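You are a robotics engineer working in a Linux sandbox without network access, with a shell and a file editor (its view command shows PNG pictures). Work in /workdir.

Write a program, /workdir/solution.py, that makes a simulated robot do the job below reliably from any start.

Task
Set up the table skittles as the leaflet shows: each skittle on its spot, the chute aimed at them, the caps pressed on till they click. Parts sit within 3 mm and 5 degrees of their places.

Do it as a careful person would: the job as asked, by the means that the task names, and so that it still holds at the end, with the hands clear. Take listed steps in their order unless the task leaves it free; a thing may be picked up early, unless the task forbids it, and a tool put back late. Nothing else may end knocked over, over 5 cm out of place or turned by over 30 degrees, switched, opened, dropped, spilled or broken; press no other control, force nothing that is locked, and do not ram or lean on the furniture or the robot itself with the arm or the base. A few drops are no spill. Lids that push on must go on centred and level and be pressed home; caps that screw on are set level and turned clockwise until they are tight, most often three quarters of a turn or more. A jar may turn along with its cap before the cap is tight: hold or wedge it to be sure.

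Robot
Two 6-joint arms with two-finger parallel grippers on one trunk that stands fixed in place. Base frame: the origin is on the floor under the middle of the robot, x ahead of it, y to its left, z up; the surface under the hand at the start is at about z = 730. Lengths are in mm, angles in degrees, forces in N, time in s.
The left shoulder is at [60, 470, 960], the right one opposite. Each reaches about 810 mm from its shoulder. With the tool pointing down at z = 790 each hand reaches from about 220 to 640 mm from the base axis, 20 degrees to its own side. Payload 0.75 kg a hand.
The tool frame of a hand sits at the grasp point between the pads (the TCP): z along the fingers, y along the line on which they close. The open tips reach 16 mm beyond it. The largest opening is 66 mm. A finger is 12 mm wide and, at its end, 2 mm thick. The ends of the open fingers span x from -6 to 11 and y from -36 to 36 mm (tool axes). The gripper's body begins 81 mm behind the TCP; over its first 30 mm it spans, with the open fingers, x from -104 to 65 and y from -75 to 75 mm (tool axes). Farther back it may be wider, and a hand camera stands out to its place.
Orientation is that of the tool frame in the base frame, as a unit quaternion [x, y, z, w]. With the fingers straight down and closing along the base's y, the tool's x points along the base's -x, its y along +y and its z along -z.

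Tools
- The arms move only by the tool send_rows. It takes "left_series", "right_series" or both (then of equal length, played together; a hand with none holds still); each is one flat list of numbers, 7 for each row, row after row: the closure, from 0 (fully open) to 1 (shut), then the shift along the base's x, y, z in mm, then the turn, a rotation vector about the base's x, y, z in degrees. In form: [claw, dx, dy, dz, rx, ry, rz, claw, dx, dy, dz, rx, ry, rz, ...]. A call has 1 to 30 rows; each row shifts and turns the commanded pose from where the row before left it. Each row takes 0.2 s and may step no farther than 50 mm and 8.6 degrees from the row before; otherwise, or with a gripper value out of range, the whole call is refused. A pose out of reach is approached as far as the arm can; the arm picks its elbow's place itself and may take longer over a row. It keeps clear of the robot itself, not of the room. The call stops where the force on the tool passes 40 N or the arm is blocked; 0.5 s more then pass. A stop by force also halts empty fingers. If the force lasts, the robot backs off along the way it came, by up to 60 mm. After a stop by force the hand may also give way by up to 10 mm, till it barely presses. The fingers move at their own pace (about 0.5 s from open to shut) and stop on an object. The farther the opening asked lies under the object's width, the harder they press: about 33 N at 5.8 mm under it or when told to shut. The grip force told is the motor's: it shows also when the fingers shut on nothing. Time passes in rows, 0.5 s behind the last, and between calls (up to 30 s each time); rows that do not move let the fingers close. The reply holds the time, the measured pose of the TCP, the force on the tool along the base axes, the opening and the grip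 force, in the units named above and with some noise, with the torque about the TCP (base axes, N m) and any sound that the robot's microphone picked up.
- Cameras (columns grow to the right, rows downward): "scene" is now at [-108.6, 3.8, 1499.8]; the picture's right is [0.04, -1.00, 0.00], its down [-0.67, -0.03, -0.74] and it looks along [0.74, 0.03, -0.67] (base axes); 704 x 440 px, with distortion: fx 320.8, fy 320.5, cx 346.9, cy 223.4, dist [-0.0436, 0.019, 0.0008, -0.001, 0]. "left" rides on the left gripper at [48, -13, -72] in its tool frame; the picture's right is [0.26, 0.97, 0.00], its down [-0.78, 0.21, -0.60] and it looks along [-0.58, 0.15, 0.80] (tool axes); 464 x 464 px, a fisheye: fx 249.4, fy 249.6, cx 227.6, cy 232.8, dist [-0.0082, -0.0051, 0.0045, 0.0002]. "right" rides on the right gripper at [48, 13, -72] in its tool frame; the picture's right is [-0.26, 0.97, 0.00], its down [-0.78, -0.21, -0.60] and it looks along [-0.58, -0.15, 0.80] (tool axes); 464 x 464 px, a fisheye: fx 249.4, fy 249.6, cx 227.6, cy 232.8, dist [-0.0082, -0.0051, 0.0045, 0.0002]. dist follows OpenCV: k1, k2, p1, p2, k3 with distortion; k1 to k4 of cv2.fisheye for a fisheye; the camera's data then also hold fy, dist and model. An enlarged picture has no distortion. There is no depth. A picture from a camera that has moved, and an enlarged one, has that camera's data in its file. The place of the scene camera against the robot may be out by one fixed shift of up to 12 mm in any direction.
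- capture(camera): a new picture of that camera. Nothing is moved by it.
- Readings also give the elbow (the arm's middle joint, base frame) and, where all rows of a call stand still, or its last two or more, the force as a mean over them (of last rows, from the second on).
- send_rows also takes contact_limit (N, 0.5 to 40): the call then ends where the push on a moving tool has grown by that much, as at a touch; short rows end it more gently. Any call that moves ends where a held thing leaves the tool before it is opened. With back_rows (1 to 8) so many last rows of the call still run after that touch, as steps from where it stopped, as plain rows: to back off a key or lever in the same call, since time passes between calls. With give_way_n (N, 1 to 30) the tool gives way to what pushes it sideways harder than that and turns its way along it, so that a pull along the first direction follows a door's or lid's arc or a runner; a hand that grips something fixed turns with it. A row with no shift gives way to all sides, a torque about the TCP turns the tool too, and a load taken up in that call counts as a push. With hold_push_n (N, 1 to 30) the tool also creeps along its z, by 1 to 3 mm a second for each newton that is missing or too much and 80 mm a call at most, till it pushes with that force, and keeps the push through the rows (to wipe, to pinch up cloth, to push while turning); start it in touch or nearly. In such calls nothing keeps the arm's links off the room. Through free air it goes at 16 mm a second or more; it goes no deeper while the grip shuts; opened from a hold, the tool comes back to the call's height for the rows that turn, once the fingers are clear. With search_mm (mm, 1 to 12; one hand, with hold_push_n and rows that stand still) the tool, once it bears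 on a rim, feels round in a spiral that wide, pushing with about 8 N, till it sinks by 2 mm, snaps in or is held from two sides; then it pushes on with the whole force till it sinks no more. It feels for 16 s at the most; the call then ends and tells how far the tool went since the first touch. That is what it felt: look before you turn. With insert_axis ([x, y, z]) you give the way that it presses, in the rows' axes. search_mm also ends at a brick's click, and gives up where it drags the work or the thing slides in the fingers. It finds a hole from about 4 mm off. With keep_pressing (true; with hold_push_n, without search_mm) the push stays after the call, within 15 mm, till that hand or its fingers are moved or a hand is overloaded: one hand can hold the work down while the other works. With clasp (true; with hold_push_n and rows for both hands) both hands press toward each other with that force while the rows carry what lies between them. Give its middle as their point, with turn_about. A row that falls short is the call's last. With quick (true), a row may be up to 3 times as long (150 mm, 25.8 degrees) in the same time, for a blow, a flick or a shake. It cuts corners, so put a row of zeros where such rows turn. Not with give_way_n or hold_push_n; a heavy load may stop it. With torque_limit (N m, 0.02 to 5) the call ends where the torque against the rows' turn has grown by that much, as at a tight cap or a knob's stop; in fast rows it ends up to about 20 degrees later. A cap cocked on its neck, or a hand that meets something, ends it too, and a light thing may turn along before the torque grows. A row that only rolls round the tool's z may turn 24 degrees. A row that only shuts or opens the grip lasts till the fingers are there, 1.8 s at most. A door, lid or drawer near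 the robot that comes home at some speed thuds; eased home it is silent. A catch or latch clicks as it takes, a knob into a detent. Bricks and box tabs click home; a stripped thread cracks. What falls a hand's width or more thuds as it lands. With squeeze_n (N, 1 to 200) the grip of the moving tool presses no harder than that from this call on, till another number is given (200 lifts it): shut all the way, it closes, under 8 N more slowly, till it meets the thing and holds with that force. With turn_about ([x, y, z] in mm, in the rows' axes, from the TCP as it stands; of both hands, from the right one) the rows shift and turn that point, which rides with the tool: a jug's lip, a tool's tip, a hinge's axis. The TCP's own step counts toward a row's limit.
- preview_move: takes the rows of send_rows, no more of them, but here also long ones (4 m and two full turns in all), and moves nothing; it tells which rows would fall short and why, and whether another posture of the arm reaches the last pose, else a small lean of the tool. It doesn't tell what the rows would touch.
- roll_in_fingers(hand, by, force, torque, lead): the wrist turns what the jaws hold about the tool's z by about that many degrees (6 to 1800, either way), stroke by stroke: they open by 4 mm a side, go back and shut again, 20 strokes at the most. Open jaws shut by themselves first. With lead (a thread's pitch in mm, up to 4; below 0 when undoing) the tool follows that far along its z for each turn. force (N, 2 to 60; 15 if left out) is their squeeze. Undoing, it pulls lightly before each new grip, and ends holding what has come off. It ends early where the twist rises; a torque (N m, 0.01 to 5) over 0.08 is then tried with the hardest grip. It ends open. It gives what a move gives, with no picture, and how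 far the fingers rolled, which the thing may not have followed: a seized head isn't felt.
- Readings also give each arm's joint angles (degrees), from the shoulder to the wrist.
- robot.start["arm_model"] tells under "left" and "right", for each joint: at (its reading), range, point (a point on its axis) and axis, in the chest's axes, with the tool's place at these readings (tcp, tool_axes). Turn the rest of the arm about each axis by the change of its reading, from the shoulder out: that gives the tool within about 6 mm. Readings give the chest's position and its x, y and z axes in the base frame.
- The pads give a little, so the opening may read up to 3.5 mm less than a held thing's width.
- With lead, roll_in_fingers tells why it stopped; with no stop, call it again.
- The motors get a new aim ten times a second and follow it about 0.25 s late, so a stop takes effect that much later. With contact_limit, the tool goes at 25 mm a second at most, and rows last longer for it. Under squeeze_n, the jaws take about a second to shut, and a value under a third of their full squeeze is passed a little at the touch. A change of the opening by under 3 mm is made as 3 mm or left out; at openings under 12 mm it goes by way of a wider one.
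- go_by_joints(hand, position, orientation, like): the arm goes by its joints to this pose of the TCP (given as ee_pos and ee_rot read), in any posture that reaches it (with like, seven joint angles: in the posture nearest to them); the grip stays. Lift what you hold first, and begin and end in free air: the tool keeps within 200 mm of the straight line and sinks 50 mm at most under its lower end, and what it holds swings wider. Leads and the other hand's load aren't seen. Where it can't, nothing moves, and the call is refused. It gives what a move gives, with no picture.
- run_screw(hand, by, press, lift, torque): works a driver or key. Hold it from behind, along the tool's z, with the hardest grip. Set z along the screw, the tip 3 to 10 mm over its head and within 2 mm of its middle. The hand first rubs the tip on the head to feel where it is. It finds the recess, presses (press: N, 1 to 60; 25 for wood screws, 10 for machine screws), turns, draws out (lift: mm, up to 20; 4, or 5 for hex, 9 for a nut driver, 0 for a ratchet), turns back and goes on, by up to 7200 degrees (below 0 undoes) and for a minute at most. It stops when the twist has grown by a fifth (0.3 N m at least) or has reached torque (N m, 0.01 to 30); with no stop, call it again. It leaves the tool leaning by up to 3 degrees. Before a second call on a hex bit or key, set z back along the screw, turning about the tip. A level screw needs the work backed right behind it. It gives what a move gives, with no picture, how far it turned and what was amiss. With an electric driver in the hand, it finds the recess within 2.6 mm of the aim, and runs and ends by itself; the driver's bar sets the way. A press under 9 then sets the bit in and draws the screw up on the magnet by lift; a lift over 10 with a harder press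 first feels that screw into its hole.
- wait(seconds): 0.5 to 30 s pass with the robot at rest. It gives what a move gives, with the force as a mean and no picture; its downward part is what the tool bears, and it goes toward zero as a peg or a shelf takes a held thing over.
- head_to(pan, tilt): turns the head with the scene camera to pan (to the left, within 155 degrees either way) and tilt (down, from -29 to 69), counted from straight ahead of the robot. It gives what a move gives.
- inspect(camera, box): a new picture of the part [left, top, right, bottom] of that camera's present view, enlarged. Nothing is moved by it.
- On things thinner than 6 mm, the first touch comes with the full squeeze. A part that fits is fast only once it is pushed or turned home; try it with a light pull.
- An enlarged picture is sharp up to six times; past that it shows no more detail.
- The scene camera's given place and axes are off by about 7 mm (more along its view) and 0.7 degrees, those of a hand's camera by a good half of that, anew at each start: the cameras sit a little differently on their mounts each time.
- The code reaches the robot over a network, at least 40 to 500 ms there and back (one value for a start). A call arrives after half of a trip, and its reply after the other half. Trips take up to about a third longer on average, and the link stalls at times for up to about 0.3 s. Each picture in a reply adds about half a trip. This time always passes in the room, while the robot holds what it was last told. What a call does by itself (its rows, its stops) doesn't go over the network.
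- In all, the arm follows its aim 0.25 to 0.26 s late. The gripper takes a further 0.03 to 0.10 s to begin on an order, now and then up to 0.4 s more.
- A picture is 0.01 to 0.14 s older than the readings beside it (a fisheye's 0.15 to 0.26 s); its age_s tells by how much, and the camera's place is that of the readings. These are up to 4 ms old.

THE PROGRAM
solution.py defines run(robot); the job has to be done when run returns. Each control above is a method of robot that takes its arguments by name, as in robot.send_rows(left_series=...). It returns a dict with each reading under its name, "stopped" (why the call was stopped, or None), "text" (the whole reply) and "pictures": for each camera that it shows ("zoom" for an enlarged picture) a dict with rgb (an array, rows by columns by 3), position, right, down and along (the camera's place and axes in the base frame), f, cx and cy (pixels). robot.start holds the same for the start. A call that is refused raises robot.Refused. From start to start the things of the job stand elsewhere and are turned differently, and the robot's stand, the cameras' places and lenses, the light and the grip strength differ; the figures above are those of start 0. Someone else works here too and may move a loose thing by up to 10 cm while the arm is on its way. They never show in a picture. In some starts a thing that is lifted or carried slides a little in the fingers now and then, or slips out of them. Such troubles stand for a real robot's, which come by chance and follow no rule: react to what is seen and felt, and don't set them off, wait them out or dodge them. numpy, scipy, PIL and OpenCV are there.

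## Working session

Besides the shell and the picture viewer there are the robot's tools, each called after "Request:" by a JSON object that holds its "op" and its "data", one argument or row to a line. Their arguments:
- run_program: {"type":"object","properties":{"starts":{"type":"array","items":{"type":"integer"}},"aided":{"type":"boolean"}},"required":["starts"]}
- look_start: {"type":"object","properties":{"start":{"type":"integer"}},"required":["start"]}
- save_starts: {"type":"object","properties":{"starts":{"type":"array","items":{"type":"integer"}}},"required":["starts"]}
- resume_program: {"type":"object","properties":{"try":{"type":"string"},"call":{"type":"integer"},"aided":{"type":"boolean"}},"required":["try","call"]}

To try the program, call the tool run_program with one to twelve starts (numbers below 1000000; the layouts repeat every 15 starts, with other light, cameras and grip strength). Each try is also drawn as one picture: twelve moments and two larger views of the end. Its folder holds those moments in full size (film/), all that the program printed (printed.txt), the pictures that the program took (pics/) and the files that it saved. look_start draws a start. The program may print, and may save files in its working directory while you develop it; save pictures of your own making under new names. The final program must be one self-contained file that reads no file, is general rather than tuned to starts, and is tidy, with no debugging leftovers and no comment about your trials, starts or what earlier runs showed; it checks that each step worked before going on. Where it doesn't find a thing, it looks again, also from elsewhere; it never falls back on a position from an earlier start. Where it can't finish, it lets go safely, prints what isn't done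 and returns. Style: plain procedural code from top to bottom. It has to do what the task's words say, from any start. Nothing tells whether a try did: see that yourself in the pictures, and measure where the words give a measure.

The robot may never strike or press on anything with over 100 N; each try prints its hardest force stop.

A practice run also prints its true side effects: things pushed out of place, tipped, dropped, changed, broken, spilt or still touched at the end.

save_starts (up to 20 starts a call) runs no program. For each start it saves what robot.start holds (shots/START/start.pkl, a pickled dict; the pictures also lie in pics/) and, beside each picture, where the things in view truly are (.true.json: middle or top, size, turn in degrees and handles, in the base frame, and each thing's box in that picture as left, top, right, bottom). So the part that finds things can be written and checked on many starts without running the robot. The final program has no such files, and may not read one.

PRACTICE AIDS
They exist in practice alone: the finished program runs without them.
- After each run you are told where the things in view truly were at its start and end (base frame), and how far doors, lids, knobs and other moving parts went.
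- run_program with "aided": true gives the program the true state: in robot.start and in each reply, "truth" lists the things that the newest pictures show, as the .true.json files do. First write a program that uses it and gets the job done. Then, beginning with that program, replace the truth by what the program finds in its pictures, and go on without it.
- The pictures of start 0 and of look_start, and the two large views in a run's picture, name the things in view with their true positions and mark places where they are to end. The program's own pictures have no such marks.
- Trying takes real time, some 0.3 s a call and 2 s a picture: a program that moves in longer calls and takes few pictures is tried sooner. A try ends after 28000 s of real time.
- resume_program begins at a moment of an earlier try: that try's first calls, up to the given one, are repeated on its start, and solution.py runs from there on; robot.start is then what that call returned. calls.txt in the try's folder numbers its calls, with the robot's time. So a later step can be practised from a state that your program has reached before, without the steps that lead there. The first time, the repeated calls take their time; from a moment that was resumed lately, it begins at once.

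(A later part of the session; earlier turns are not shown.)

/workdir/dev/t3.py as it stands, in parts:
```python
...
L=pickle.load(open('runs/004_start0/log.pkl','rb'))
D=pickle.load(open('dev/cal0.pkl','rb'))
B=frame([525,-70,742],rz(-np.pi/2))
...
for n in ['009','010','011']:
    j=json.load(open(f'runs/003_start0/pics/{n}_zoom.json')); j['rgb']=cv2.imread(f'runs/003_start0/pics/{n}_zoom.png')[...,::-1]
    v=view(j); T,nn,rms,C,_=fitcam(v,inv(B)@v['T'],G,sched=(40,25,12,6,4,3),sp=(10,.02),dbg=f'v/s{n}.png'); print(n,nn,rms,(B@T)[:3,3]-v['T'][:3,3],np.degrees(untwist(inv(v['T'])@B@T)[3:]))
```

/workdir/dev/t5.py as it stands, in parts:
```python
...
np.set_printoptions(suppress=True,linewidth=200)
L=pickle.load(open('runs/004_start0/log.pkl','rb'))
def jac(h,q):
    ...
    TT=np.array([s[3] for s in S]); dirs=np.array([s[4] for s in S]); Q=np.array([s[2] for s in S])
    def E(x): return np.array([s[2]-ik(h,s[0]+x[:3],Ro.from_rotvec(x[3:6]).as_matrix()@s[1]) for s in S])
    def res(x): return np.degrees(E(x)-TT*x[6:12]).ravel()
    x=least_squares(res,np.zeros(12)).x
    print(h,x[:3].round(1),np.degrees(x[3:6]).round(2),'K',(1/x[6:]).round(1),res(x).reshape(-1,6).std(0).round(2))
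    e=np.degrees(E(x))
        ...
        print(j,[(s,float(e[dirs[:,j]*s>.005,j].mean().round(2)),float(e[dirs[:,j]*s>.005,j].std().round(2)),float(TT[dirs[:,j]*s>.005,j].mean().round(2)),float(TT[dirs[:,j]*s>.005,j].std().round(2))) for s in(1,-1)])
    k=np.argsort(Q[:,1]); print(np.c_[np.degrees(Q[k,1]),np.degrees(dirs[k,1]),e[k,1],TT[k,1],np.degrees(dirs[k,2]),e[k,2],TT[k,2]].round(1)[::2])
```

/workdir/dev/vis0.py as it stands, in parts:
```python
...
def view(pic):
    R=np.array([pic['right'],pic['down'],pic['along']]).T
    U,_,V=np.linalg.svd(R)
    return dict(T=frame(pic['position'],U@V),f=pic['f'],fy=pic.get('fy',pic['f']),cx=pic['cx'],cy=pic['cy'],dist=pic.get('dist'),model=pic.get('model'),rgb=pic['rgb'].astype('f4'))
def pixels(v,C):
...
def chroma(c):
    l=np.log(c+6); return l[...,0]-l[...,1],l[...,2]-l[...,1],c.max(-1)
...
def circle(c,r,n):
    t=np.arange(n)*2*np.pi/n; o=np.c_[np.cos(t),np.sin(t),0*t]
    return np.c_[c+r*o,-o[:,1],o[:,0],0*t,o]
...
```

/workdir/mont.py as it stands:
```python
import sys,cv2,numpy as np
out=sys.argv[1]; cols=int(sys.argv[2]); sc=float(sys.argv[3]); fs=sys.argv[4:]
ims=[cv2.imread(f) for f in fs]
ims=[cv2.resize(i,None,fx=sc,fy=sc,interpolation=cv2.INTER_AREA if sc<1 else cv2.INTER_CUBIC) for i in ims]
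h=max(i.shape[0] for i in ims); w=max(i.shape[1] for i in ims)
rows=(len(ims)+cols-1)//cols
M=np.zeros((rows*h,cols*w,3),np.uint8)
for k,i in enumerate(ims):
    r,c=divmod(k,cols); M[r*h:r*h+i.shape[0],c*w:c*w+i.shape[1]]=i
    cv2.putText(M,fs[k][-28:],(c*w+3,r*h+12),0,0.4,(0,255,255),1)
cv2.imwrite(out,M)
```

```bash
cd /workdir; python3 - <<'E'
s=open('dev/t5.py').read()
s=s.replace("Ro.from_rotvec(x[3:6]).as_matrix()@s[1]","s[1]@Ro.from_rotvec(x[3:6]).as_matrix()").replace("E(x)-TT*x[6:12]","E(x)+np.tanh(dirs/.005)*x[6:12]").replace("'K',(1/x[6:]).round(1)","'d',np.degrees(x[6:]).round(2)")
s=s[:s.index("    k=np.argsort")]+"    print(np.c_[np.degrees(dirs),e,res(x).reshape(-1,6)].round(1)[:14])\n"
open('dev/t5.py','w').write(s)
E
python3 dev/t5.py
```

```text
left [ 3.7 -0.2 -0.1] [ 0.59 -0.52 -0.24] d [0.12 0.95 0.87 0.22 0.15 0.15] [0.14 0.7  0.75 0.24 0.5  0.27]
0 [(1, -0.32, 0.1, -0.1, 0.36), (-1, -0.07, 0.16, 0.13, 0.5)]
1 [(1, -0.55, 0.52, 0.62, 0.32), (-1, 1.64, 0.5, -0.21, 0.35)]
2 [(1, -0.21, 0.57, -1.42, 0.3), (-1, 1.34, 0.77, 1.53, 0.48)]
3 [(1, -0.14, 0.21, -0.04, 0.13), (-1, 0.3, 0.28, 0.04, 0.09)]
4 [(1, 0.26, 0.6, 0.74, 0.95), (-1, 0.69, 0.34, -0.54, 0.99)]
5 [(1, -0.15, 0.21, -0.01, 0.02), (-1, 0.15, 0.35, 0.01, 0.02)]
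[[ 10.   -2.6   0.4  -0.1   2.1  10.   -0.4   0.8  -1.6   0.    1.7  -0.   -0.3  -0.2  -0.8  -0.    1.8   0.2]
 [ -3.3  12.6 -15.6   1.2  -0.9   2.7  -0.1  -0.5   1.5   0.    0.1  -0.3  -0.3   0.4   0.7   0.3  -0.   -0.2]
 [  3.2   3.4  -6.5  -2.3   4.3   4.   -0.2  -0.8   1.8   0.1  -0.2  -0.1  -0.1   0.2   0.9  -0.2  -0.1   0.1]
 [ -2.3  -2.9   4.3   2.5   0.8 -13.3  -0.3   1.1  -0.2   0.    0.9  -0.   -0.4   0.2   0.7   0.3   1.   -0.2]
 [ -1.4   9.7 -18.8   0.1  11.2   4.4  -0.2  -1.7   3.5  -0.1  -1.   -0.4  -0.3  -0.8   2.6  -0.   -0.9  -0.2]
 [  1.5  -1.3   3.6  -1.7  -2.8  -1.3  -0.4   1.6   0.2   0.3   0.8   0.1  -0.3   0.7   1.1   0.1   0.7  -0. ]
 [ -1.7   1.3  -2.1   2.8   0.5   2.   -0.2  -0.8   1.5  -0.1   0.2   0.1  -0.3   0.1   0.6   0.2   0.3   0.2]
 [  4.3   3.7  -6.5  -5.5   2.2  -3.9  -0.4  -0.6   1.4   0.8   0.   -0.2  -0.3   0.4   0.5   0.6   0.2  -0.4]
 [ -4.2   0.1   0.6   3.9   0.9   1.   -0.2   1.7   0.3  -0.1  -0.   -0.2  -0.4   1.8   1.2   0.1   0.1  -0.1]
 [  1.1   1.2  -2.5   0.9   2.2   4.8  -0.3  -0.9   1.9  -0.2  -0.2  -0.4  -0.2   0.    1.1   0.   -0.1  -0.3]
 [ -0.9  -1.3   1.9  -0.7  -2.3 -10.5  -0.3   1.9   0.2   0.5   0.5  -0.   -0.4   0.9   1.1   0.3   0.3  -0.2]
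 [ -0.2  -0.6   1.4  -0.4  -1.3   0.5  -0.1   1.7   0.6   0.4   0.4  -0.3  -0.2   0.7   1.5   0.2   0.2  -0.1]
 [  0.2   1.1  -0.3   5.7  -1.6  -2.   -0.4  -0.6   1.7  -0.2   0.1   0.4  -0.4   0.4   1.1   0.   -0.    0.3]
 [  1.7   1.6  -3.8  -2.7   5.3   2.8  -0.4  -0.8   1.7   0.1  -0.4  -0.3  -0.3   0.2   0.9  -0.1  -0.2  -0.1]]
right [2.2 0.3 4.1] [-0.83 -0.61  0.22] d [0.12 0.95 0.56 0.21 0.35 0.17] [0.16 0.4  0.47 0.41 0.28 0.47]
0 [(1, 0.06, 0.12, -0.16, 0.28), (-1, 0.26, 0.19, 0.12, 0.34)]
1 [(1, -0.43, 0.3, 0.42, 0.42), (-1, 1.72, 0.46, 0.22, 0.33)]
2 [(1, -0.09, 0.44, -1.1, 0.29), (-1, 1.03, 0.5, 1.34, 0.42)]
3 [(1, -0.25, 0.37, 0.01, 0.06), (-1, 0.18, 0.47, -0.03, 0.1)]
4 [(1, 0.04, 0.34, 0.83, 0.7), (-1, 0.79, 0.19, -0.49, 0.53)]
5 [(1, -0.17, 0.63, 0.0, 0.02), (-1, 0.17, 0.31, 0.0, 0.02)]
[[ -1.8   0.9   2.2   0.6  -5.5  -2.1   0.3   0.   -0.9  -0.    1.3   0.    0.2   1.   -0.3   0.2   0.9  -0.1]
 [  1.6   8.9 -17.4  -0.5   9.2 -11.4   0.1  -0.6   1.3   0.3  -0.1   0.3   0.3   0.3   0.7   0.1   0.2   0.2]
 [ -2.   -1.8   2.7  -2.2  -2.4  20.1   0.4   2.2  -0.3  -0.5   0.7   0.6   0.3   1.2   0.3  -0.7   0.4   0.7]
 [  2.9   3.   -5.3  -1.4   5.5  -6.7   0.   -0.4   0.9  -0.1   0.    0.3   0.1   0.6   0.3  -0.3   0.4   0.1]
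 [ -3.4  -3.6   4.8   3.1  -1.4  -0.7   0.6   1.8  -0.8  -0.8   0.9   0.8   0.4   0.9  -0.2  -0.5   0.6   0.6]
 [ -1.6   1.   -1.    1.3  -0.3 -12.2   0.2  -0.7   0.6  -0.2   0.6   0.3   0.    0.3   0.1  -0.    0.3   0.2]
 [  3.   -0.    0.7   0.5  -1.5  15.9   0.1   1.2  -0.2  -1.    0.8   0.8   0.2   1.1   0.4  -0.8   0.4   1. ]
 [ -1.8   1.1  -2.7  -1.1   0.8  -9.3   0.2  -0.6   0.7  -0.1   0.6   0.3   0.1   0.4   0.2  -0.3   1.    0.1]
 [  3.3   3.3  -5.7  -1.    3.9  -3.6  -0.1  -0.9   2.    0.3  -0.5   0.2   0.    0.    1.4   0.1  -0.1  -0. ]
 [ -4.4  -4.2   6.4   1.   -6.4  -4.8   0.3   0.9   0.    0.4   1.   -0.3   0.2  -0.    0.6   0.6   0.7  -0.5]
 [  0.1   0.9  -0.7  -2.4   1.2   5.    0.1  -0.8   0.6   0.6   0.4  -0.6   0.2   0.1   0.    0.4   0.7  -0.4]
 [  1.8   5.7 -10.2   1.9   7.9  -5.5  -0.2  -0.4   0.7   0.2   0.4   0.   -0.    0.5   0.1   0.4   0.7  -0.2]
 [ -1.8   1.2  -1.1   0.5  -3.2  18.7   0.3  -0.3   0.7  -0.5   0.7   0.3   0.2   0.7   0.2  -0.2   0.3   0.4]
 [  2.8   4.7  -8.4  -4.6   3.1  -2.7   0.1   0.2   0.7  -0.2   0.1   0.3   0.2   1.1   0.1  -0.4   0.5   0.1]]
```

```bash
cd /workdir; cat > dev/t6.py <<'E'
import sys; sys.path.insert(0,'dev')
from kin0 import *; from vis0 import *
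np.set_printoptions(suppress=True,linewidth=200)
for s in range(15):
    d=pickle.load(open(f'shots/{s}/start.pkl','rb')); o=[]
    for c in ['scene','left','right']:
        im=d['pictures'][c]['rgb'].astype('f4'); g=cv2.GaussianBlur(im,(0,0),1); a,b,m=chroma(g)
        blue=(b-a>.25)&(m<170)&(m>40); wood=(a-b>.55)&(a<.45)&(m>120)
        gr=np.std((im-g)[cv2.erode(blue.astype('u1'),np.ones((7,7)))>0])
        o.append('%5.2f %5.2f %3d | %5.2f %5.2f %3d n%.1f'%(np.median(a[blue]),np.median(b[blue]),np.median(m[blue]),np.median(a[wood]),np.median(b[wood]),np.median(m[wood]),gr))
    print(s,'  ||  '.join(o))
E
python3 dev/t6.py; python3 mont.py v/a.png 2 1.2 runs/005_start0/pics/{103,104,100,094}_zoom.png
```

```text
0 -0.16  0.17  83 |  0.26 -0.43 160 n1.5  ||  -0.15  0.16 104 |  0.25 -0.42 187 n1.2  ||  -0.14  0.16 111 |  0.26 -0.42 206 n0.8
1 -0.15  0.14  71 |  0.27 -0.43 144 n0.8  ||  -0.14  0.14 106 |  0.25 -0.43 206 n1.3  ||  -0.14  0.14 103 |  0.29 -0.46 204 n1.7
2 -0.12  0.16  90 |  0.31 -0.44 175 n0.8  ||  -0.12  0.17 116 |  0.27 -0.41 216 n1.0  ||  -0.14  0.18 137 |  0.26 -0.41 238 n0.9
3 -0.15  0.14 108 |  0.25 -0.43 196 n1.1  ||  -0.16  0.13 112 |  0.24 -0.44 190 n1.2  ||  -0.15  0.13 130 |  0.25 -0.43 215 n1.0
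4 -0.13  0.15 116 |  0.30 -0.44 214 n1.0  ||  -0.16  0.15 135 |  0.23 -0.42 226 n0.8  ||  -0.14  0.14 149 |  0.24 -0.41 229 n1.0
5 -0.16  0.19  97 |  0.26 -0.40 187 n1.9  ||  -0.13  0.17 113 |  0.27 -0.42 233 n0.8  ||  -0.16  0.19 118 |  0.25 -0.40 224 n1.0
6 -0.17  0.19  82 |  0.24 -0.41 171 n1.6  ||  -0.15  0.14  91 |  0.25 -0.44 194 n0.9  ||  -0.14  0.18  97 |  0.26 -0.40 195 n1.2
7 -0.17  0.20  89 |  0.27 -0.40 174 n1.3  ||  -0.13  0.19  99 |  0.27 -0.40 211 n0.6  ||  -0.19  0.21 113 |  0.24 -0.39 202 n1.9
8 -0.16  0.17  93 |  0.26 -0.42 185 n0.8  ||  -0.13  0.16 124 |  0.26 -0.41 237 n0.7  ||  -0.15  0.17 110 |  0.25 -0.41 213 n1.0
9 -0.14  0.20  82 |  0.27 -0.39 169 n1.6  ||  -0.15  0.20 101 |  0.25 -0.38 207 n0.9  ||  -0.15  0.23 133 |  0.27 -0.35 226 n1.3
10 -0.18  0.17  87 |  0.24 -0.41 170 n0.9  ||  -0.21  0.22 108 |  0.22 -0.39 201 n1.3  ||  -0.17  0.18 120 |  0.23 -0.39 225 n1.6
11 -0.15  0.15  97 |  0.28 -0.44 174 n0.9  ||  -0.14  0.16 137 |  0.26 -0.41 218 n1.2  ||  -0.15  0.15 141 |  0.25 -0.44 241 n1.5
12 -0.18  0.15 106 |  0.25 -0.44 187 n1.5  ||  -0.19  0.16 154 |  0.25 -0.43 201 n1.5  ||  -0.19  0.16 126 |  0.20 -0.41 218 n0.9
13 -0.18  0.19  83 |  0.23 -0.40 154 n0.9  ||  -0.14  0.18 124 |  0.27 -0.39 204 n1.1  ||  -0.19  0.18 138 |  0.24 -0.39 201 n1.0
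14 -0.16  0.13  95 |  0.28 -0.48 184 n1.9  ||  -0.14  0.13 113 |  0.30 -0.48 200 n1.5  ||  -0.15  0.12 116 |  0.29 -0.49 223 n0.7
```

View /workdir/v/a.png

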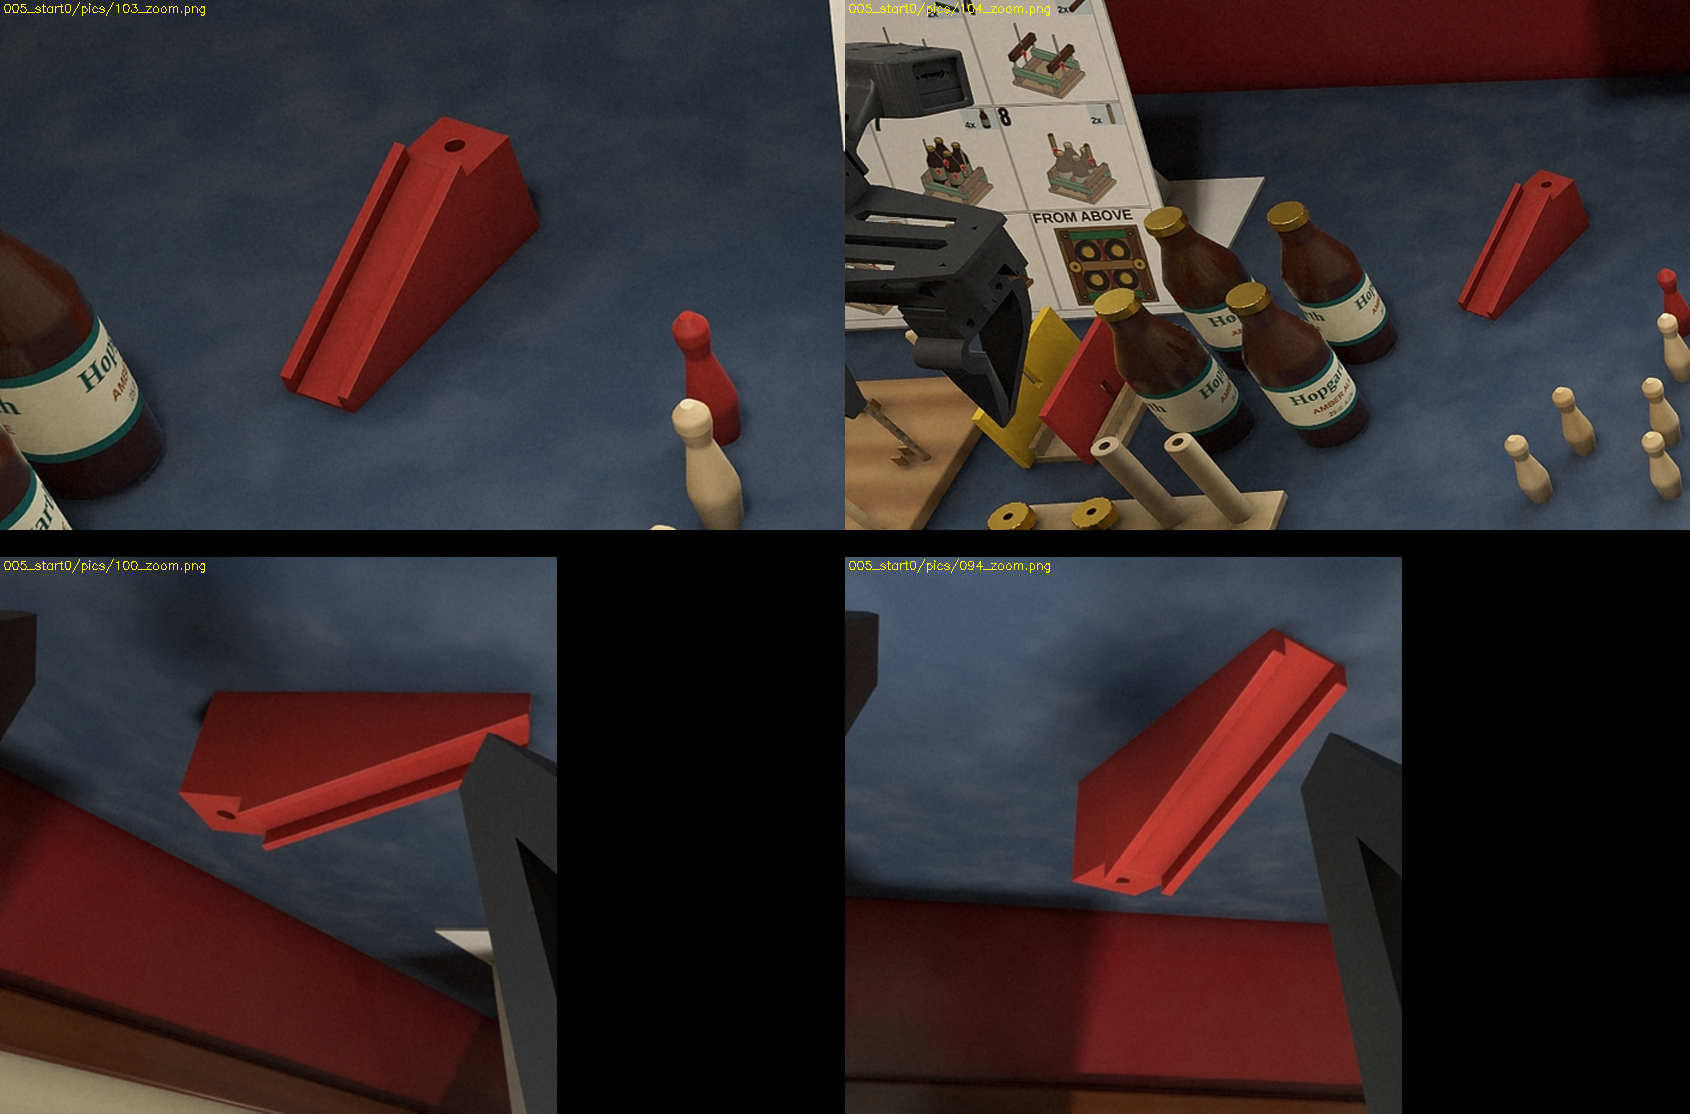

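```bash
cd /workdir; mkdir -p src; cat > src/p1_math.py <<'E'
"""Sets up the table skittles in the leaflet's order: rails, caps, chute, back board, skittles, balls.

Every part is found by fitting a model of its edges to the pictures. The hand cameras steer each grip
and each placing; a part that one hand cannot take all the way is set down and taken up again.
Lengths are in mm, angles in radians, poses are 4 x 4 matrices.
"""
import cv2
import numpy as np
from scipy.spatial import ConvexHull
from scipy.spatial.transform import Rotation

TABLE = 730.0
DEG = np.pi / 180
UP = np.array([0.0, 0.0, 1.0])
SIDE = {'left': 1, 'right': -1}


class Trouble(Exception):
    """A step did not work."""


# ---------------------------------------------------------------- poses

def norm(v):
    return np.linalg.norm(v, axis=-1)


def unit(v):
    return v / np.maximum(norm(v), 1e-9)[..., None]


def rot(axis, angle):
    """Rotation matrices about the x, y or z axis (0, 1, 2)."""
    angle = np.asarray(angle, float)
    i, j = (axis + 1) % 3, (axis + 2) % 3
    R = np.zeros(angle.shape + (3, 3))
    R[..., axis, axis] = 1
    R[..., i, i] = R[..., j, j] = np.cos(angle)
    R[..., j, i] = np.sin(angle)
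    R[..., i, j] = -np.sin(angle)
    return R


def frame(p=(0, 0, 0), R=np.eye(3)):
    p = np.asarray(p, float)
    T = np.zeros(np.broadcast_shapes(p.shape[:-1], R.shape[:-2]) + (4, 4))
    T[..., :3, :3], T[..., :3, 3], T[..., 3, 3] = R, p, 1
    return T


def inv(T):
    R = np.swapaxes(T[..., :3, :3], -1, -2)
    return frame(-(R @ T[..., :3, 3:])[..., 0], R)


def put(T, points):
    return np.asarray(points, float) @ np.swapaxes(T[..., :3, :3], -1, -2) + (
        T[..., None, :3, 3] if T.ndim > 2 else T[:3, 3])


def twist(d):
    """The pose of a shift and a rotation vector."""
    return frame(d[:3], Rotation.from_rotvec(d[3:]).as_matrix())


def untwist(T):
    return np.r_[T[:3, 3], Rotation.from_matrix(T[:3, :3]).as_rotvec()]


def shifted(T, d):
    return frame(d) @ T


def heading(T):
    return np.arctan2(T[1, 0], T[0, 0])


def lean(T):
    return np.arccos(np.clip(T[..., 2, 2], -1, 1))


def between(A, B, s):
    d = untwist(inv(A) @ B)
    return A @ twist(d * s)


def spread(sigmas, at=np.eye(4)):
    """Covariance of a twist whose independent parts (mm and degrees) act in the frame `at`."""
    R, p = at[:3, :3], at[:3, 3]
    A = np.block([[R, np.cross(p, R.T).T], [np.zeros((3, 3)), R]])
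    return (A * (np.asarray(sigmas) * [1, 1, 1, DEG, DEG, DEG]) ** 2) @ A.T


E
cat > src/p2_shapes.py <<'E'
# ---------------------------------------------------------------- shapes

# Bounds of log(red / green), log(blue / green) and brightness.
COLOURS = {
    'any': (-9, 9, -9, 9, -99, 999),
    'table': (-0.6, 0.03, 0.0, 0.7, -99, 999),
    'wood': (0.08, 0.62, -0.85, -0.2, 25, 999),
    'pale': (0.02, 0.42, -0.68, -0.1, 30, 999),
    'brown': (0.3, 1.0, -0.8, -0.03, 12, 999),
    'red': (0.62, 9, -0.55, 0.45, 20, 999),
    'green': (-9, -0.25, -0.9, -0.03, 15, 999),
    'white': (-0.12, 0.18, -0.3, 0.1, 55, 999),
    'brass': (-0.1, 0.75, -9, -0.3, 10, 999),
    'ink': (0.08, 0.9, -0.85, -0.1, 10, 170),
    'finger': (-0.15, 0.25, -0.3, 0.25, -99, 95),
}
COLOUR = {name: i for i, name in enumerate(COLOURS)}
BOUNDS = np.array(list(COLOURS.values()), np.float32)


def new_shape(colour):
    """Convex solids with their corners, and edge samples.

    A sample is a point, its tangent, its outward direction, the normals of the two faces that meet there,
    the colours inside and outside, and whether it also shows when both faces are seen.
    """
    return {'colour': COLOUR[colour], 'solids': [], 'corners': [], 'edges': np.zeros((0, 18)), 'cones': []}


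def add_edges(shape, P, tangent, out, n1, n2, inside, outside='any', crease=False):
    columns = [np.broadcast_to(c, P.shape) for c in (P, tangent, out, n1, n2)]
    marks = np.tile([COLOUR[inside], COLOUR[outside], crease], (len(P), 1))
    shape['edges'] = np.vstack([shape['edges'], np.hstack(columns + [marks])])


def along(a, b, step):
    n = max(2, round(norm(b - a) / step))
    return a + (np.arange(n)[:, None] + 0.5) / n * (b - a)


def ring(n):
    angle = (np.arange(n) + 0.5) * 2 * np.pi / n
    return np.c_[np.cos(angle), np.sin(angle), np.zeros(n)]


def box(x0, x1, y0, y1, z0, z1):
    return np.array([(x, y, z) for x in (x0, x1) for y in (y0, y1) for z in (z0, z1)], float)


def add_solid(shape, corners):
    planes = ConvexHull(corners).equations
    shape['solids'].append(planes[np.unique(planes.round(4) + 0.0, axis=0, return_index=True)[1]])
    shape['corners'].append(corners)


def add_block(shape, corners, colour, step, crease=True):
    add_solid(shape, corners)
    hull = ConvexHull(corners)
    for i, others in enumerate(hull.neighbors):
        for j in others[others > i]:
            n1, n2 = hull.equations[i, :3], hull.equations[j, :3]
            if n1 @ n2 < 0.95:
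                a, b = corners[np.intersect1d(hull.simplices[i], hull.simplices[j])]
                add_edges(shape, along(a, b, step), unit(b - a), unit(n1 + n2), n1, n2, colour, crease=crease)


def add_turned(shape, foot, profile, colour, step, splits=(), count=20):
    """A body of revolution from (radius, height) pairs; it is convex between the splits."""
    profile = np.array(profile, float)
    closed = np.vstack([(0, profile[0, 1]), profile, (0, profile[-1, 1])])
    normals = unit(np.diff(closed, axis=0)[:, ::-1] * [1, -1])
    radial = ring(count)
    for i, (r, z) in enumerate(profile):
        if i not in splits:
            n1, n2 = [radial * n[0] + UP * n[1] for n in normals[i:i + 2]]
            add_edges(shape, foot + r * radial + z * UP, np.cross(UP, radial), unit(n1 + n2), n1, n2, colour)
    for i in range(len(profile) - 1):
        if norm(profile[i + 1] - profile[i]) > 0.9 * step:
            for r, z in along(profile[i], profile[i + 1], step):
                shape['cones'].append((*foot, r, z, *normals[i + 1], COLOUR[colour]))
    ends = [0, *splits, len(profile) - 1]
    for a, b in zip(ends, ends[1:]):
        add_solid(shape, np.vstack([foot + r * ring(10) + z * UP for r, z in profile[a:b + 1]]))


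def add_disc(shape, middle, radius, inside, outside, count=12):
    radial = ring(count)
    add_edges(shape, middle + radius * radial, np.cross(UP, radial), radial, UP, UP, inside, outside, True)


def add_line(shape, a, b, out, inside, outside):
    a, b = np.array(a, float), np.array(b, float)
    add_edges(shape, along(a, b, 7), unit(b - a), out, UP, UP, inside, outside, True)


def finish(shape):
    """Drops the samples that lie on seams between solids, and notes the shape's extent."""
    edges = shape['edges']
    keep = np.ones(len(edges), bool)
    for planes in shape['solids']:
        for normal in (edges[:, 9:12], edges[:, 12:15]):
            keep &= ((edges[:, :3] + 0.3 * normal) @ planes[:, :3].T + planes[:, 3]).max(1) > 0.05
    points = np.vstack(shape['corners'])
    shape['edges'], shape['cones'] = edges[keep], np.array(shape['cones']).reshape(-1, 8)
    shape['low'], shape['high'] = points.min(0), points.max(0)
    shape['middle'] = (shape['low'] + shape['high']) / 2
    shape['radius'] = norm(points - shape['middle']).max()
    return shape


E
cat > dev/dims.py <<'E'
D=dict(L=219.6,W=94.6,cx=116,h=28.4,spot=9.2,dia=72,lx=-14,lw=.9,p1=21,p2=201,py=84,pr=4,ph=42,bx=206,by=50,bh=32,chx=-165,chh=32,rx=-70,ry=62,rr=12,rh=5,
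 hole=4.75,rl=90,
 s0=8.5,s1=11,z1=18,s2=10,z2=27,s3=5,z3=49,s4=7.5,z4=60,s5=7,z5=66,s6=3,
 cr=9,cz=15,ch=20,ct=4.5,
 x0=-70.5,h1=55,x1=-38,x2=68,h2=3,lw2=6,lh=10,xh=-54,
 tf=8,tb=-1.2,tt=2,nx=19.3,ny=5.8,no=24.8,nz=-39,bx2=-20.5)
def board_shape(D):
    globals().update(D)
    s=new_shape('wood'); add_block(s,box(-L,L,-W,W,-16,0),'wood',7,False)
    for i in(-1,0,1):
        for j in(-1,0,1): add_disc(s,np.array([cx+(i+j)*h,(i-j)*h,0]),spot,'white' if i or j else 'red','green')
    for a in(-1,1):
        for b in(-1,1): add_line(s,(cx+a*dia,0,0),(cx,b*dia,0),unit(np.array([a,b,0])),'green','wood')
        add_line(s,(lx+a*lw,-84,0),(lx+a*lw,84,0),np.array([a,0,0]),'ink','wood')
        add_turned(s,(rx,a*ry,0),[(rr,0),(rr,rh)],'brass',9)
    for x,y,z in [(p1,py,ph),(p1,-py,ph),(p2,py,ph),(p2,-py,ph),(bx,by,bh),(bx,-by,bh),(chx,0,chh)]:
        add_turned(s,(x,y,0),[(pr,0),(pr,z-1.5),(pr-1.5,z)],'brass',5,count=10)
    return finish(s)
def bar_shape(l,hh,hx,c):
    s=new_shape(c); add_block(s,box(-l,l,-9,9,0,hh),c,5)
    for a in(-1,1): add_disc(s,np.array([a*hx,0,hh]),hole,'any',c)
    return finish(s)
def make(kind,D):
    globals().update(D)
    if kind=='board': return board_shape(D)
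    if kind=='rail': return bar_shape(106,30,rl,'brown')
    if kind=='back': return bar_shape(73,50,by,'green')
    s=new_shape('pale')
    if kind=='skittle': add_turned(s,(0,0,0),[(s0,0),(s1,z1),(s2,z2),(s3,z3),(s4,z4),(s5,z5),(s6,72)],'pale',2.5,splits=(3,),count=24)
    if kind=='cap': add_turned(s,(0,0,0),[(cr,0),(cr,cz),(ct,ch)],'brass',1.5,count=32)
    if kind=='chute':
        add_block(s,np.array([(x,y,z) for y in(-19,19) for x,z in[(x0,0),(x0,h1),(x1,h1),(x2,h2),(x2,0)]]),'red',5)
        n=unit(np.array([h1-h2,x2-x1]))*lh
        for a in(-1,1): add_block(s,np.array([(x+k*n[0],a*y,z+k*n[1]) for y in(19-lw2,19) for x,z in[(x1,h1),(x2,h2)] for k in(0,1)]),'red',5)
        add_disc(s,np.array([xh,0,h1]),hole,'any','red')
    return finish(s)
E
cat > src/p3_vision.py <<'E'
# ---------------------------------------------------------------- pictures

def view_of(picture):
    axes = np.array([picture['right'], picture['down'], picture['along']]).T
    view = {key: picture.get(key) for key in ('f', 'cx', 'cy', 'dist', 'model')}
    view['fy'] = picture.get('fy', picture['f'])
    view['T'] = frame(picture['position'], Rotation.from_matrix(axes).as_matrix())
    view['rgb'] = cv2.GaussianBlur(picture['rgb'].astype(np.float32), (0, 0), 0.6)
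    return view


def pixels(view, points):
    """Where points given in the camera's frame show in the picture."""
    x, y, z = points[..., 0], points[..., 1], points[..., 2]
    k = view['dist']
    if view['model'] == 'fisheye':
        r = np.hypot(x, y) + 1e-9
        t = np.arctan2(r, z)
        t2 = t * t
        scale = t * (1 + t2 * (k[0] + t2 * (k[1] + t2 * (k[2] + t2 * k[3])))) / r
    else:
        scale = 1 / np.maximum(z, 1e-3)
        if view['model'] == 'radial':
            r2 = np.minimum((x * x + y * y) * scale ** 2, 4)
            scale = scale * (1 + r2 * (k[0] + r2 * (k[1] + r2 * k[4])))
    return np.stack([x * scale * view['f'] + view['cx'], y * scale * view['fy'] + view['cy']], -1)


def in_view(view, points, margin=5):
    uv = pixels(view, points)
    size = np.array(view['rgb'].shape[1::-1])
    inside = ((uv > margin) & (uv < size - 1 - margin)).all(-1)
    return inside & (norm(uv - size / 2) < 0.56 * size[0]) if view['model'] == 'fisheye' else inside


def sample(image, uv):
    flat = uv.reshape(-1, 2).astype(np.float32)
    grid = np.vstack([flat, np.zeros((1024 - len(flat) % 1024, 2), np.float32)]).reshape(-1, 1024, 2)
    values = cv2.remap(image, grid, None, cv2.INTER_LINEAR)
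    return values.reshape((-1,) + image.shape[2:])[:len(flat)].reshape(uv.shape[:-1] + image.shape[2:])


def likeness(rgb, colour):
    """From 0 to 1, how well colours fit a class."""
    logs = np.log(rgb + 6)
    bounds = BOUNDS[np.asarray(colour, int)]
    values = (logs[..., 0] - logs[..., 1], logs[..., 2] - logs[..., 1], rgb.max(-1))
    fit = 1.0
    for i, (value, softness) in enumerate(zip(values, (0.1, 0.1, 16))):
        depth = np.minimum(value - bounds[..., 2 * i], bounds[..., 2 * i + 1] - value)
        fit = np.minimum(fit, 0.5 + depth / softness)
    return np.maximum(fit, 0)


def blocked(points, bodies, margin):
    """Which sight lines to points pass through bodies, a list of (shape, pose), all in the camera's frame."""
    hit = np.zeros(len(points), bool)
    rays = unit(points)
    for shape, T in bodies:
        middle = put(T, shape['middle'])
        near = np.flatnonzero(~hit & (norm(np.cross(rays, middle)) < shape['radius'] + margin + 1))
        if len(near):
            eye, way = inv(T)[:3, 3], points[near] @ T[:3, :3]
            for planes in shape['solids']:
                rate = way @ planes[:, :3].T + 1e-12
                t = (margin - planes[:, 3] - planes[:, :3] @ eye) / rate
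                hit[near] |= np.where(rate < 0, t, 0).max(1) < np.minimum(np.where(rate > 0, t, 1).min(1), 1)
    return hit


def outline(shape, T):
    """The edge samples that a camera sees of a shape at T: point, tangent, outward direction and two colours."""
    eye = inv(T)[:3, 3]
    edges, cones = shape['edges'], shape['cones']
    to_eye = unit(eye - edges[:, :3])
    first, second = (edges[:, 9:12] * to_eye).sum(1), (edges[:, 12:15] * to_eye).sum(1)
    shows = (np.maximum(first, second) > 0.03) & ((np.minimum(first, second) < 0.02) | (edges[:, 17] > 0))
    parts = [edges[shows][:, [*range(9), 15, 16]]]
    d = eye - cones[:, :3]
    r, z, outward, upward = cones[:, 3:7].T
    cosine = (r - upward * (d[:, 2] - z) / np.maximum(outward, 1e-6)) / (norm(d[:, :2]) + 1e-9)
    for sign in (-1, 1):
        angle = np.arctan2(d[:, 1], d[:, 0]) + sign * np.arccos(np.clip(cosine, -1, 1))
        radial = np.c_[np.cos(angle), np.sin(angle), 0 * angle]
        P = cones[:, :3] + radial * r[:, None] + UP * z[:, None]
        tangent = UP * outward[:, None] - radial * upward[:, None]
        normal = radial * outward[:, None] + UP * upward[:, None]
        parts.append(np.c_[P, tangent, normal, cones[:, 7], 0 * r][abs(cosine) < 0.98])
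    E = np.vstack(parts)
    lifted = put(T, E[:, :3] + 0.2 * E[:, 6:9]) * 0.997
    return E[~blocked(lifted, [(shape, T)], 0)]


def across(E, T):
    """For edge samples, the points in the camera's frame and the outward directions across the sight lines."""
    P = put(T, E[:, :3])
    normal = unit(np.cross(P, E[:, 3:6] @ T[:3, :3].T))
    return P, normal * np.where((normal * (E[:, 6:9] @ T[:3, :3].T)).sum(1) < 0, -1, 1)[:, None]


def contrast(a, b):
    return norm(a - b) / (a.max(-1) + b.max(-1) + 30)


def edge_steps(view, E, P, normal, span):
    """The three likeliest colour steps across each edge sample: offsets (pixels) and weights."""
    ray = unit(P)
    s = np.arange(-span - 4, span + 5)
    sideways = np.cross(normal, ray)[:, None, None] * np.array([-1.2, 0, 1.2])[:, None, None]
    lines = ray[:, None, None] + (normal[:, None, None] * s[:, None] + sideways) / view['f']
    rgb = sample(view['rgb'], pixels(view, lines)).mean(1)
    slope = norm(rgb[:, 2:] - rgb[:, :-2])[:, 2:-2]
    before, at, after = slope[:, :-2], slope[:, 1:-1], slope[:, 2:]
    inside, outside = rgb[:, 2:-6], rgb[:, 6:-2]
    strength = np.clip(at / (inside.max(-1) + outside.max(-1) + 30) * 12 - 0.25, 0, 1)
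    weight = (at >= before) * (at > after) * strength * in_view(view, lines[:, 1, 4:-4], 3)
    weight = weight * likeness(inside, E[:, 9:10]) * likeness(outside, E[:, 10:11])
    offset = s[4:-4] + np.clip((after - before) / (2 * (2 * at - before - after) + 1e-6), -0.5, 0.5)
    best = np.argsort(-weight * np.exp(-0.5 * (offset / span) ** 2), 1)[:, :3]
    return np.take_along_axis(offset, best, 1), np.take_along_axis(weight, best, 1)


def track(views, shape, T0, prior, others, reach):
    """Fits a shape to views from one camera pose, from the pose T0 with the covariance `prior`.

    Edges are sought up to `reach` radians away. Gives the pose, the share of its visible edges that was found,
    their number, and what the pictures tell of the pose as an information matrix.
    """
    T, firmness = T0.copy(), np.linalg.inv(prior)
    finest = 2.5 / max(view['f'] for view in views)
    rounds = max(1, int(np.ceil(np.log2(max(reach / finest, 1)))))
    for angle in [*np.geomspace(max(reach, finest), finest, rounds + 1), finest]:
        E = outline(shape, T)
        P, normal = across(E, T)
        free = ~blocked(P * 0.98, others, 0.7)
        parts = []
        for view in views:
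            seen = free & in_view(view, P)
            span = max(3, round(angle * view['f']))
            if seen.any() and (span < 50 or view is views[0]):
                steps = edge_steps(view, E[seen], P[seen], normal[seen], span)
                parts.append((E[seen, :3], normal[seen], *steps, np.tile([view['f'], span], (seen.sum(), 1))))
        if not parts:
            return {'T': T0, 'share': 0.0, 'count': 0.0, 'seen': 0, 'info': np.zeros((6, 6))}
        X, normal, offset, weight, scales = (np.concatenate(part) for part in zip(*parts))
        for tightness in (0.6, 0.4, 0.28):
            P, sigma = put(T, X), tightness * scales[:, 1]
            gain = scales[:, 0] / norm(P)
            error = offset - ((normal * P).sum(1) * gain)[:, None]
            belief = weight * np.exp(-0.5 * (error / sigma[:, None]) ** 2)
            total = belief.sum(1)
            residual, trust = (belief * error).sum(1) / (total + 1e-9), total / (total + 0.15)
            n = normal @ T[:3, :3]
            J = np.c_[n, np.cross(X, n)] * gain[:, None]
            weighted = J.T * (trust / sigma ** 2)
            info = weighted @ J
            T = T @ twist(np.linalg.solve(info + firmness, weighted @ residual - firmness @ untwist(inv(T0) @ T)))
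    count = np.minimum(trust / 0.7, 1).sum()
    return {'T': T, 'share': count / len(X), 'count': count, 'seen': len(X), 'info': info}


E
cat > dev/dbg.py <<'E'
def overlay(v,items,scale=2,gamma=.7,others=()):
    im=(255*(np.clip(v['rgb'],0,255)[...,::-1]/255.)**gamma).astype('u1'); im=cv2.resize(im,None,fx=scale,fy=scale,interpolation=cv2.INTER_CUBIC)
    for shape,T in items:
        E=outline(shape,T); P,n=across(E,T)
        k=in_view(v,P,0)&~blocked(P*.98,[o for o in list(items)+list(others) if o[1] is not T],.7); E,P,n=E[k],P[k],n[k]
        if not len(E): continue
        o,w=edge_steps(v,E,P,n,3); good=(w*np.exp(-.5*(o/.85)**2)).sum(1)
        for (x,y),g in zip((pixels(v,P)+.5)*scale-.5,good):
            cv2.circle(im,(int(round(x*4)),int(round(y*4))),4,(0,255,0) if g>.15 else (255,0,255),-1,cv2.LINE_AA,2)
    return im
def grid(ims,cols):
    h=max(i.shape[0] for i in ims); w=max(i.shape[1] for i in ims); M=np.zeros(((len(ims)+cols-1)//cols*h,cols*w,3),'u1')
    for k,i in enumerate(ims):
        r,c=divmod(k,cols); M[r*h:r*h+i.shape[0],c*w:c*w+i.shape[1]]=i
    return M
def loadpic(path):
    import json
    j=json.load(open(path+'.json')); j['rgb']=cv2.imread(path+'.png')[...,::-1]; return view_of(j)
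E
cat > dev/t7.py <<'E'
import pickle,json,sys
for f in ['src/p1_math.py','src/p2_shapes.py','src/p3_vision.py','dev/dims.py','dev/dbg.py']: exec(open(f).read())
np.set_printoptions(suppress=True,linewidth=200)
def ba(kind,obs,keys,its=4,prior=1.):
    for it in range(its):
        s=make(kind,D); H=np.eye(len(keys))/prior**2; g=np.zeros(len(keys)); sh=[]
        S2=[make(kind,{**D,k:D[k]+1e-4}) for k in keys]
        for o in obs:
            r=track([o['v']],s,o['T'],o['C'],[],o.get('reach',.01)); o['T']=T=r['T']; o['reach']=4/o['v']['f']; sh.append(r['share'])
            v=o['v']; E=outline(s,T); P,n=across(E,T); k=in_view(v,P)
            off,w=edge_steps(v,E[k],P[k],n[k],5); b=w*np.exp(-.5*(off/(2 if it<its-2 else 1))**2); res=(b*off).sum(1)/(b.sum(1)+1e-9); W=b.sum(1)/(b.sum(1)+.15)
            gain=v['f']/norm(P[k]); no=n[k]@T[:3,:3]; J=np.c_[no,np.cross(E[k,:3],no)]*gain[:,None]
            K=[]
            for s2 in S2:
                E2=outline(s2,T)
                from scipy.spatial import cKDTree
                dd,ii=cKDTree(E2[:,:3]).query(E[k,:3]); K.append(((E2[ii,:3]-E[k,:3])*no).sum(1)*gain/1e-4*(dd<.002))
            K=np.array(K).T; A=np.c_[J,K]; HH=(A.T*W)@A; gg=(A.T*W)@res; HH[:6,:6]+=np.linalg.inv(o['C'])
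            X=np.linalg.solve(HH[:6,:6],HH[:6,6:]); H+=HH[6:,6:]-HH[6:,:6]@X; g+=gg[6:]-X.T@gg[:6]
        dx=np.linalg.solve(H,g)
        for k,x in zip(keys,dx): D[k]+=x
    print(kind,{k:round(float(D[k]),2) for k in keys},np.sqrt(np.diag(np.linalg.inv(H))).round(2),np.round(sh,2)[:14])
    return make(kind,D)
if __name__=='__main__':
    LL=pickle.load(open('runs/004_start0/log.pkl','rb')); C0=pickle.load(open('dev/cal0.pkl','rb'))
    B=frame([525,-70,742],rot(2,-np.pi/2)); big=spread([20,20,20,5,5,5])
    obs=[dict(v=view_of(LL[d[0]]['pictures'][d[1]]),T=inv(d[4])@B,C=big,reach=.02) for d in C0 if d[6]>125]
    B=frame([525,-70,746],rot(2,-np.pi/2))
    for n in ['009','010','011']:
        v=loadpic(f'runs/003_start0/pics/{n}_zoom'); T=inv(v['T'])@B
        obs.append(dict(v=v,T=T,C=spread([10,10,10,1,1,1],inv(T)),reach=.03))
    s=ba('board',obs,'W cx h spot dia lx lw p1 p2 py pr ph bx by bh chx chh rx ry rr rh'.split(),6,3)
    pickle.dump(D,open('dev/D.pkl','wb'))
    cv2.imwrite('v/a.png',grid([overlay(o['v'],[(s,o['T'])],1.3) for o in obs[-2:]]+[overlay(o['v'],[(s,o['T'])],1.6) for o in obs[2:4]],2))
    print([ (B@inv(o['T']))[:3,3]-o['v']['T'][:3,3] for o in obs[-3:]],[untwist(inv(o['v']['T'])@B@inv(o['T'])) for o in obs[-3:]])
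E
time python3 dev/t7.py
```

```text
board {'W': 94.12, 'cx': 115.61, 'h': 28.37, 'spot': 9.15, 'dia': 71.99, 'lx': -14.52, 'lw': 1.29, 'p1': 20.31, 'p2': 200.68, 'py': 84.15, 'pr': 3.77, 'ph': 39.71, 'bx': 205.65, 'by': 50.04, 'bh': 29.46, 'chx': -165.28, 'chh': 29.04, 'rx': -70.55, 'ry': 62.01, 'rr': 11.51, 'rh': 2.57} [0.05 0.07 0.03 0.02 0.05 0.09 0.03 0.1  0.08 0.05 0.02 0.11 0.08 0.06 0.16 0.12 0.22 0.12 0.1  0.11 0.2 ] [0.85 0.75 0.77 0.79 0.88 0.82 0.64 0.85 0.77 0.86 0.92 0.77 0.9  0.91]
[array([-2.80838117, -6.35069835,  1.79488101]), array([-3.65614494, -5.60772947,  1.92571806]), array([-2.50204218, -6.49207732,  1.00740905])] [array([ 6.56748968,  0.1795724 , -2.87676991, -0.00698739,  0.0094334 , -0.00890147]), array([ 5.89970562,  0.69121181, -3.63842211, -0.00631475,  0.0099842 , -0.0095926 ]), array([ 6.68217661,  0.55127973, -2.11347164, -0.00660241,  0.00937379, -0.00872395])]
real	0m10.091s
user	0m9.992s
sys	0m0.221s
```

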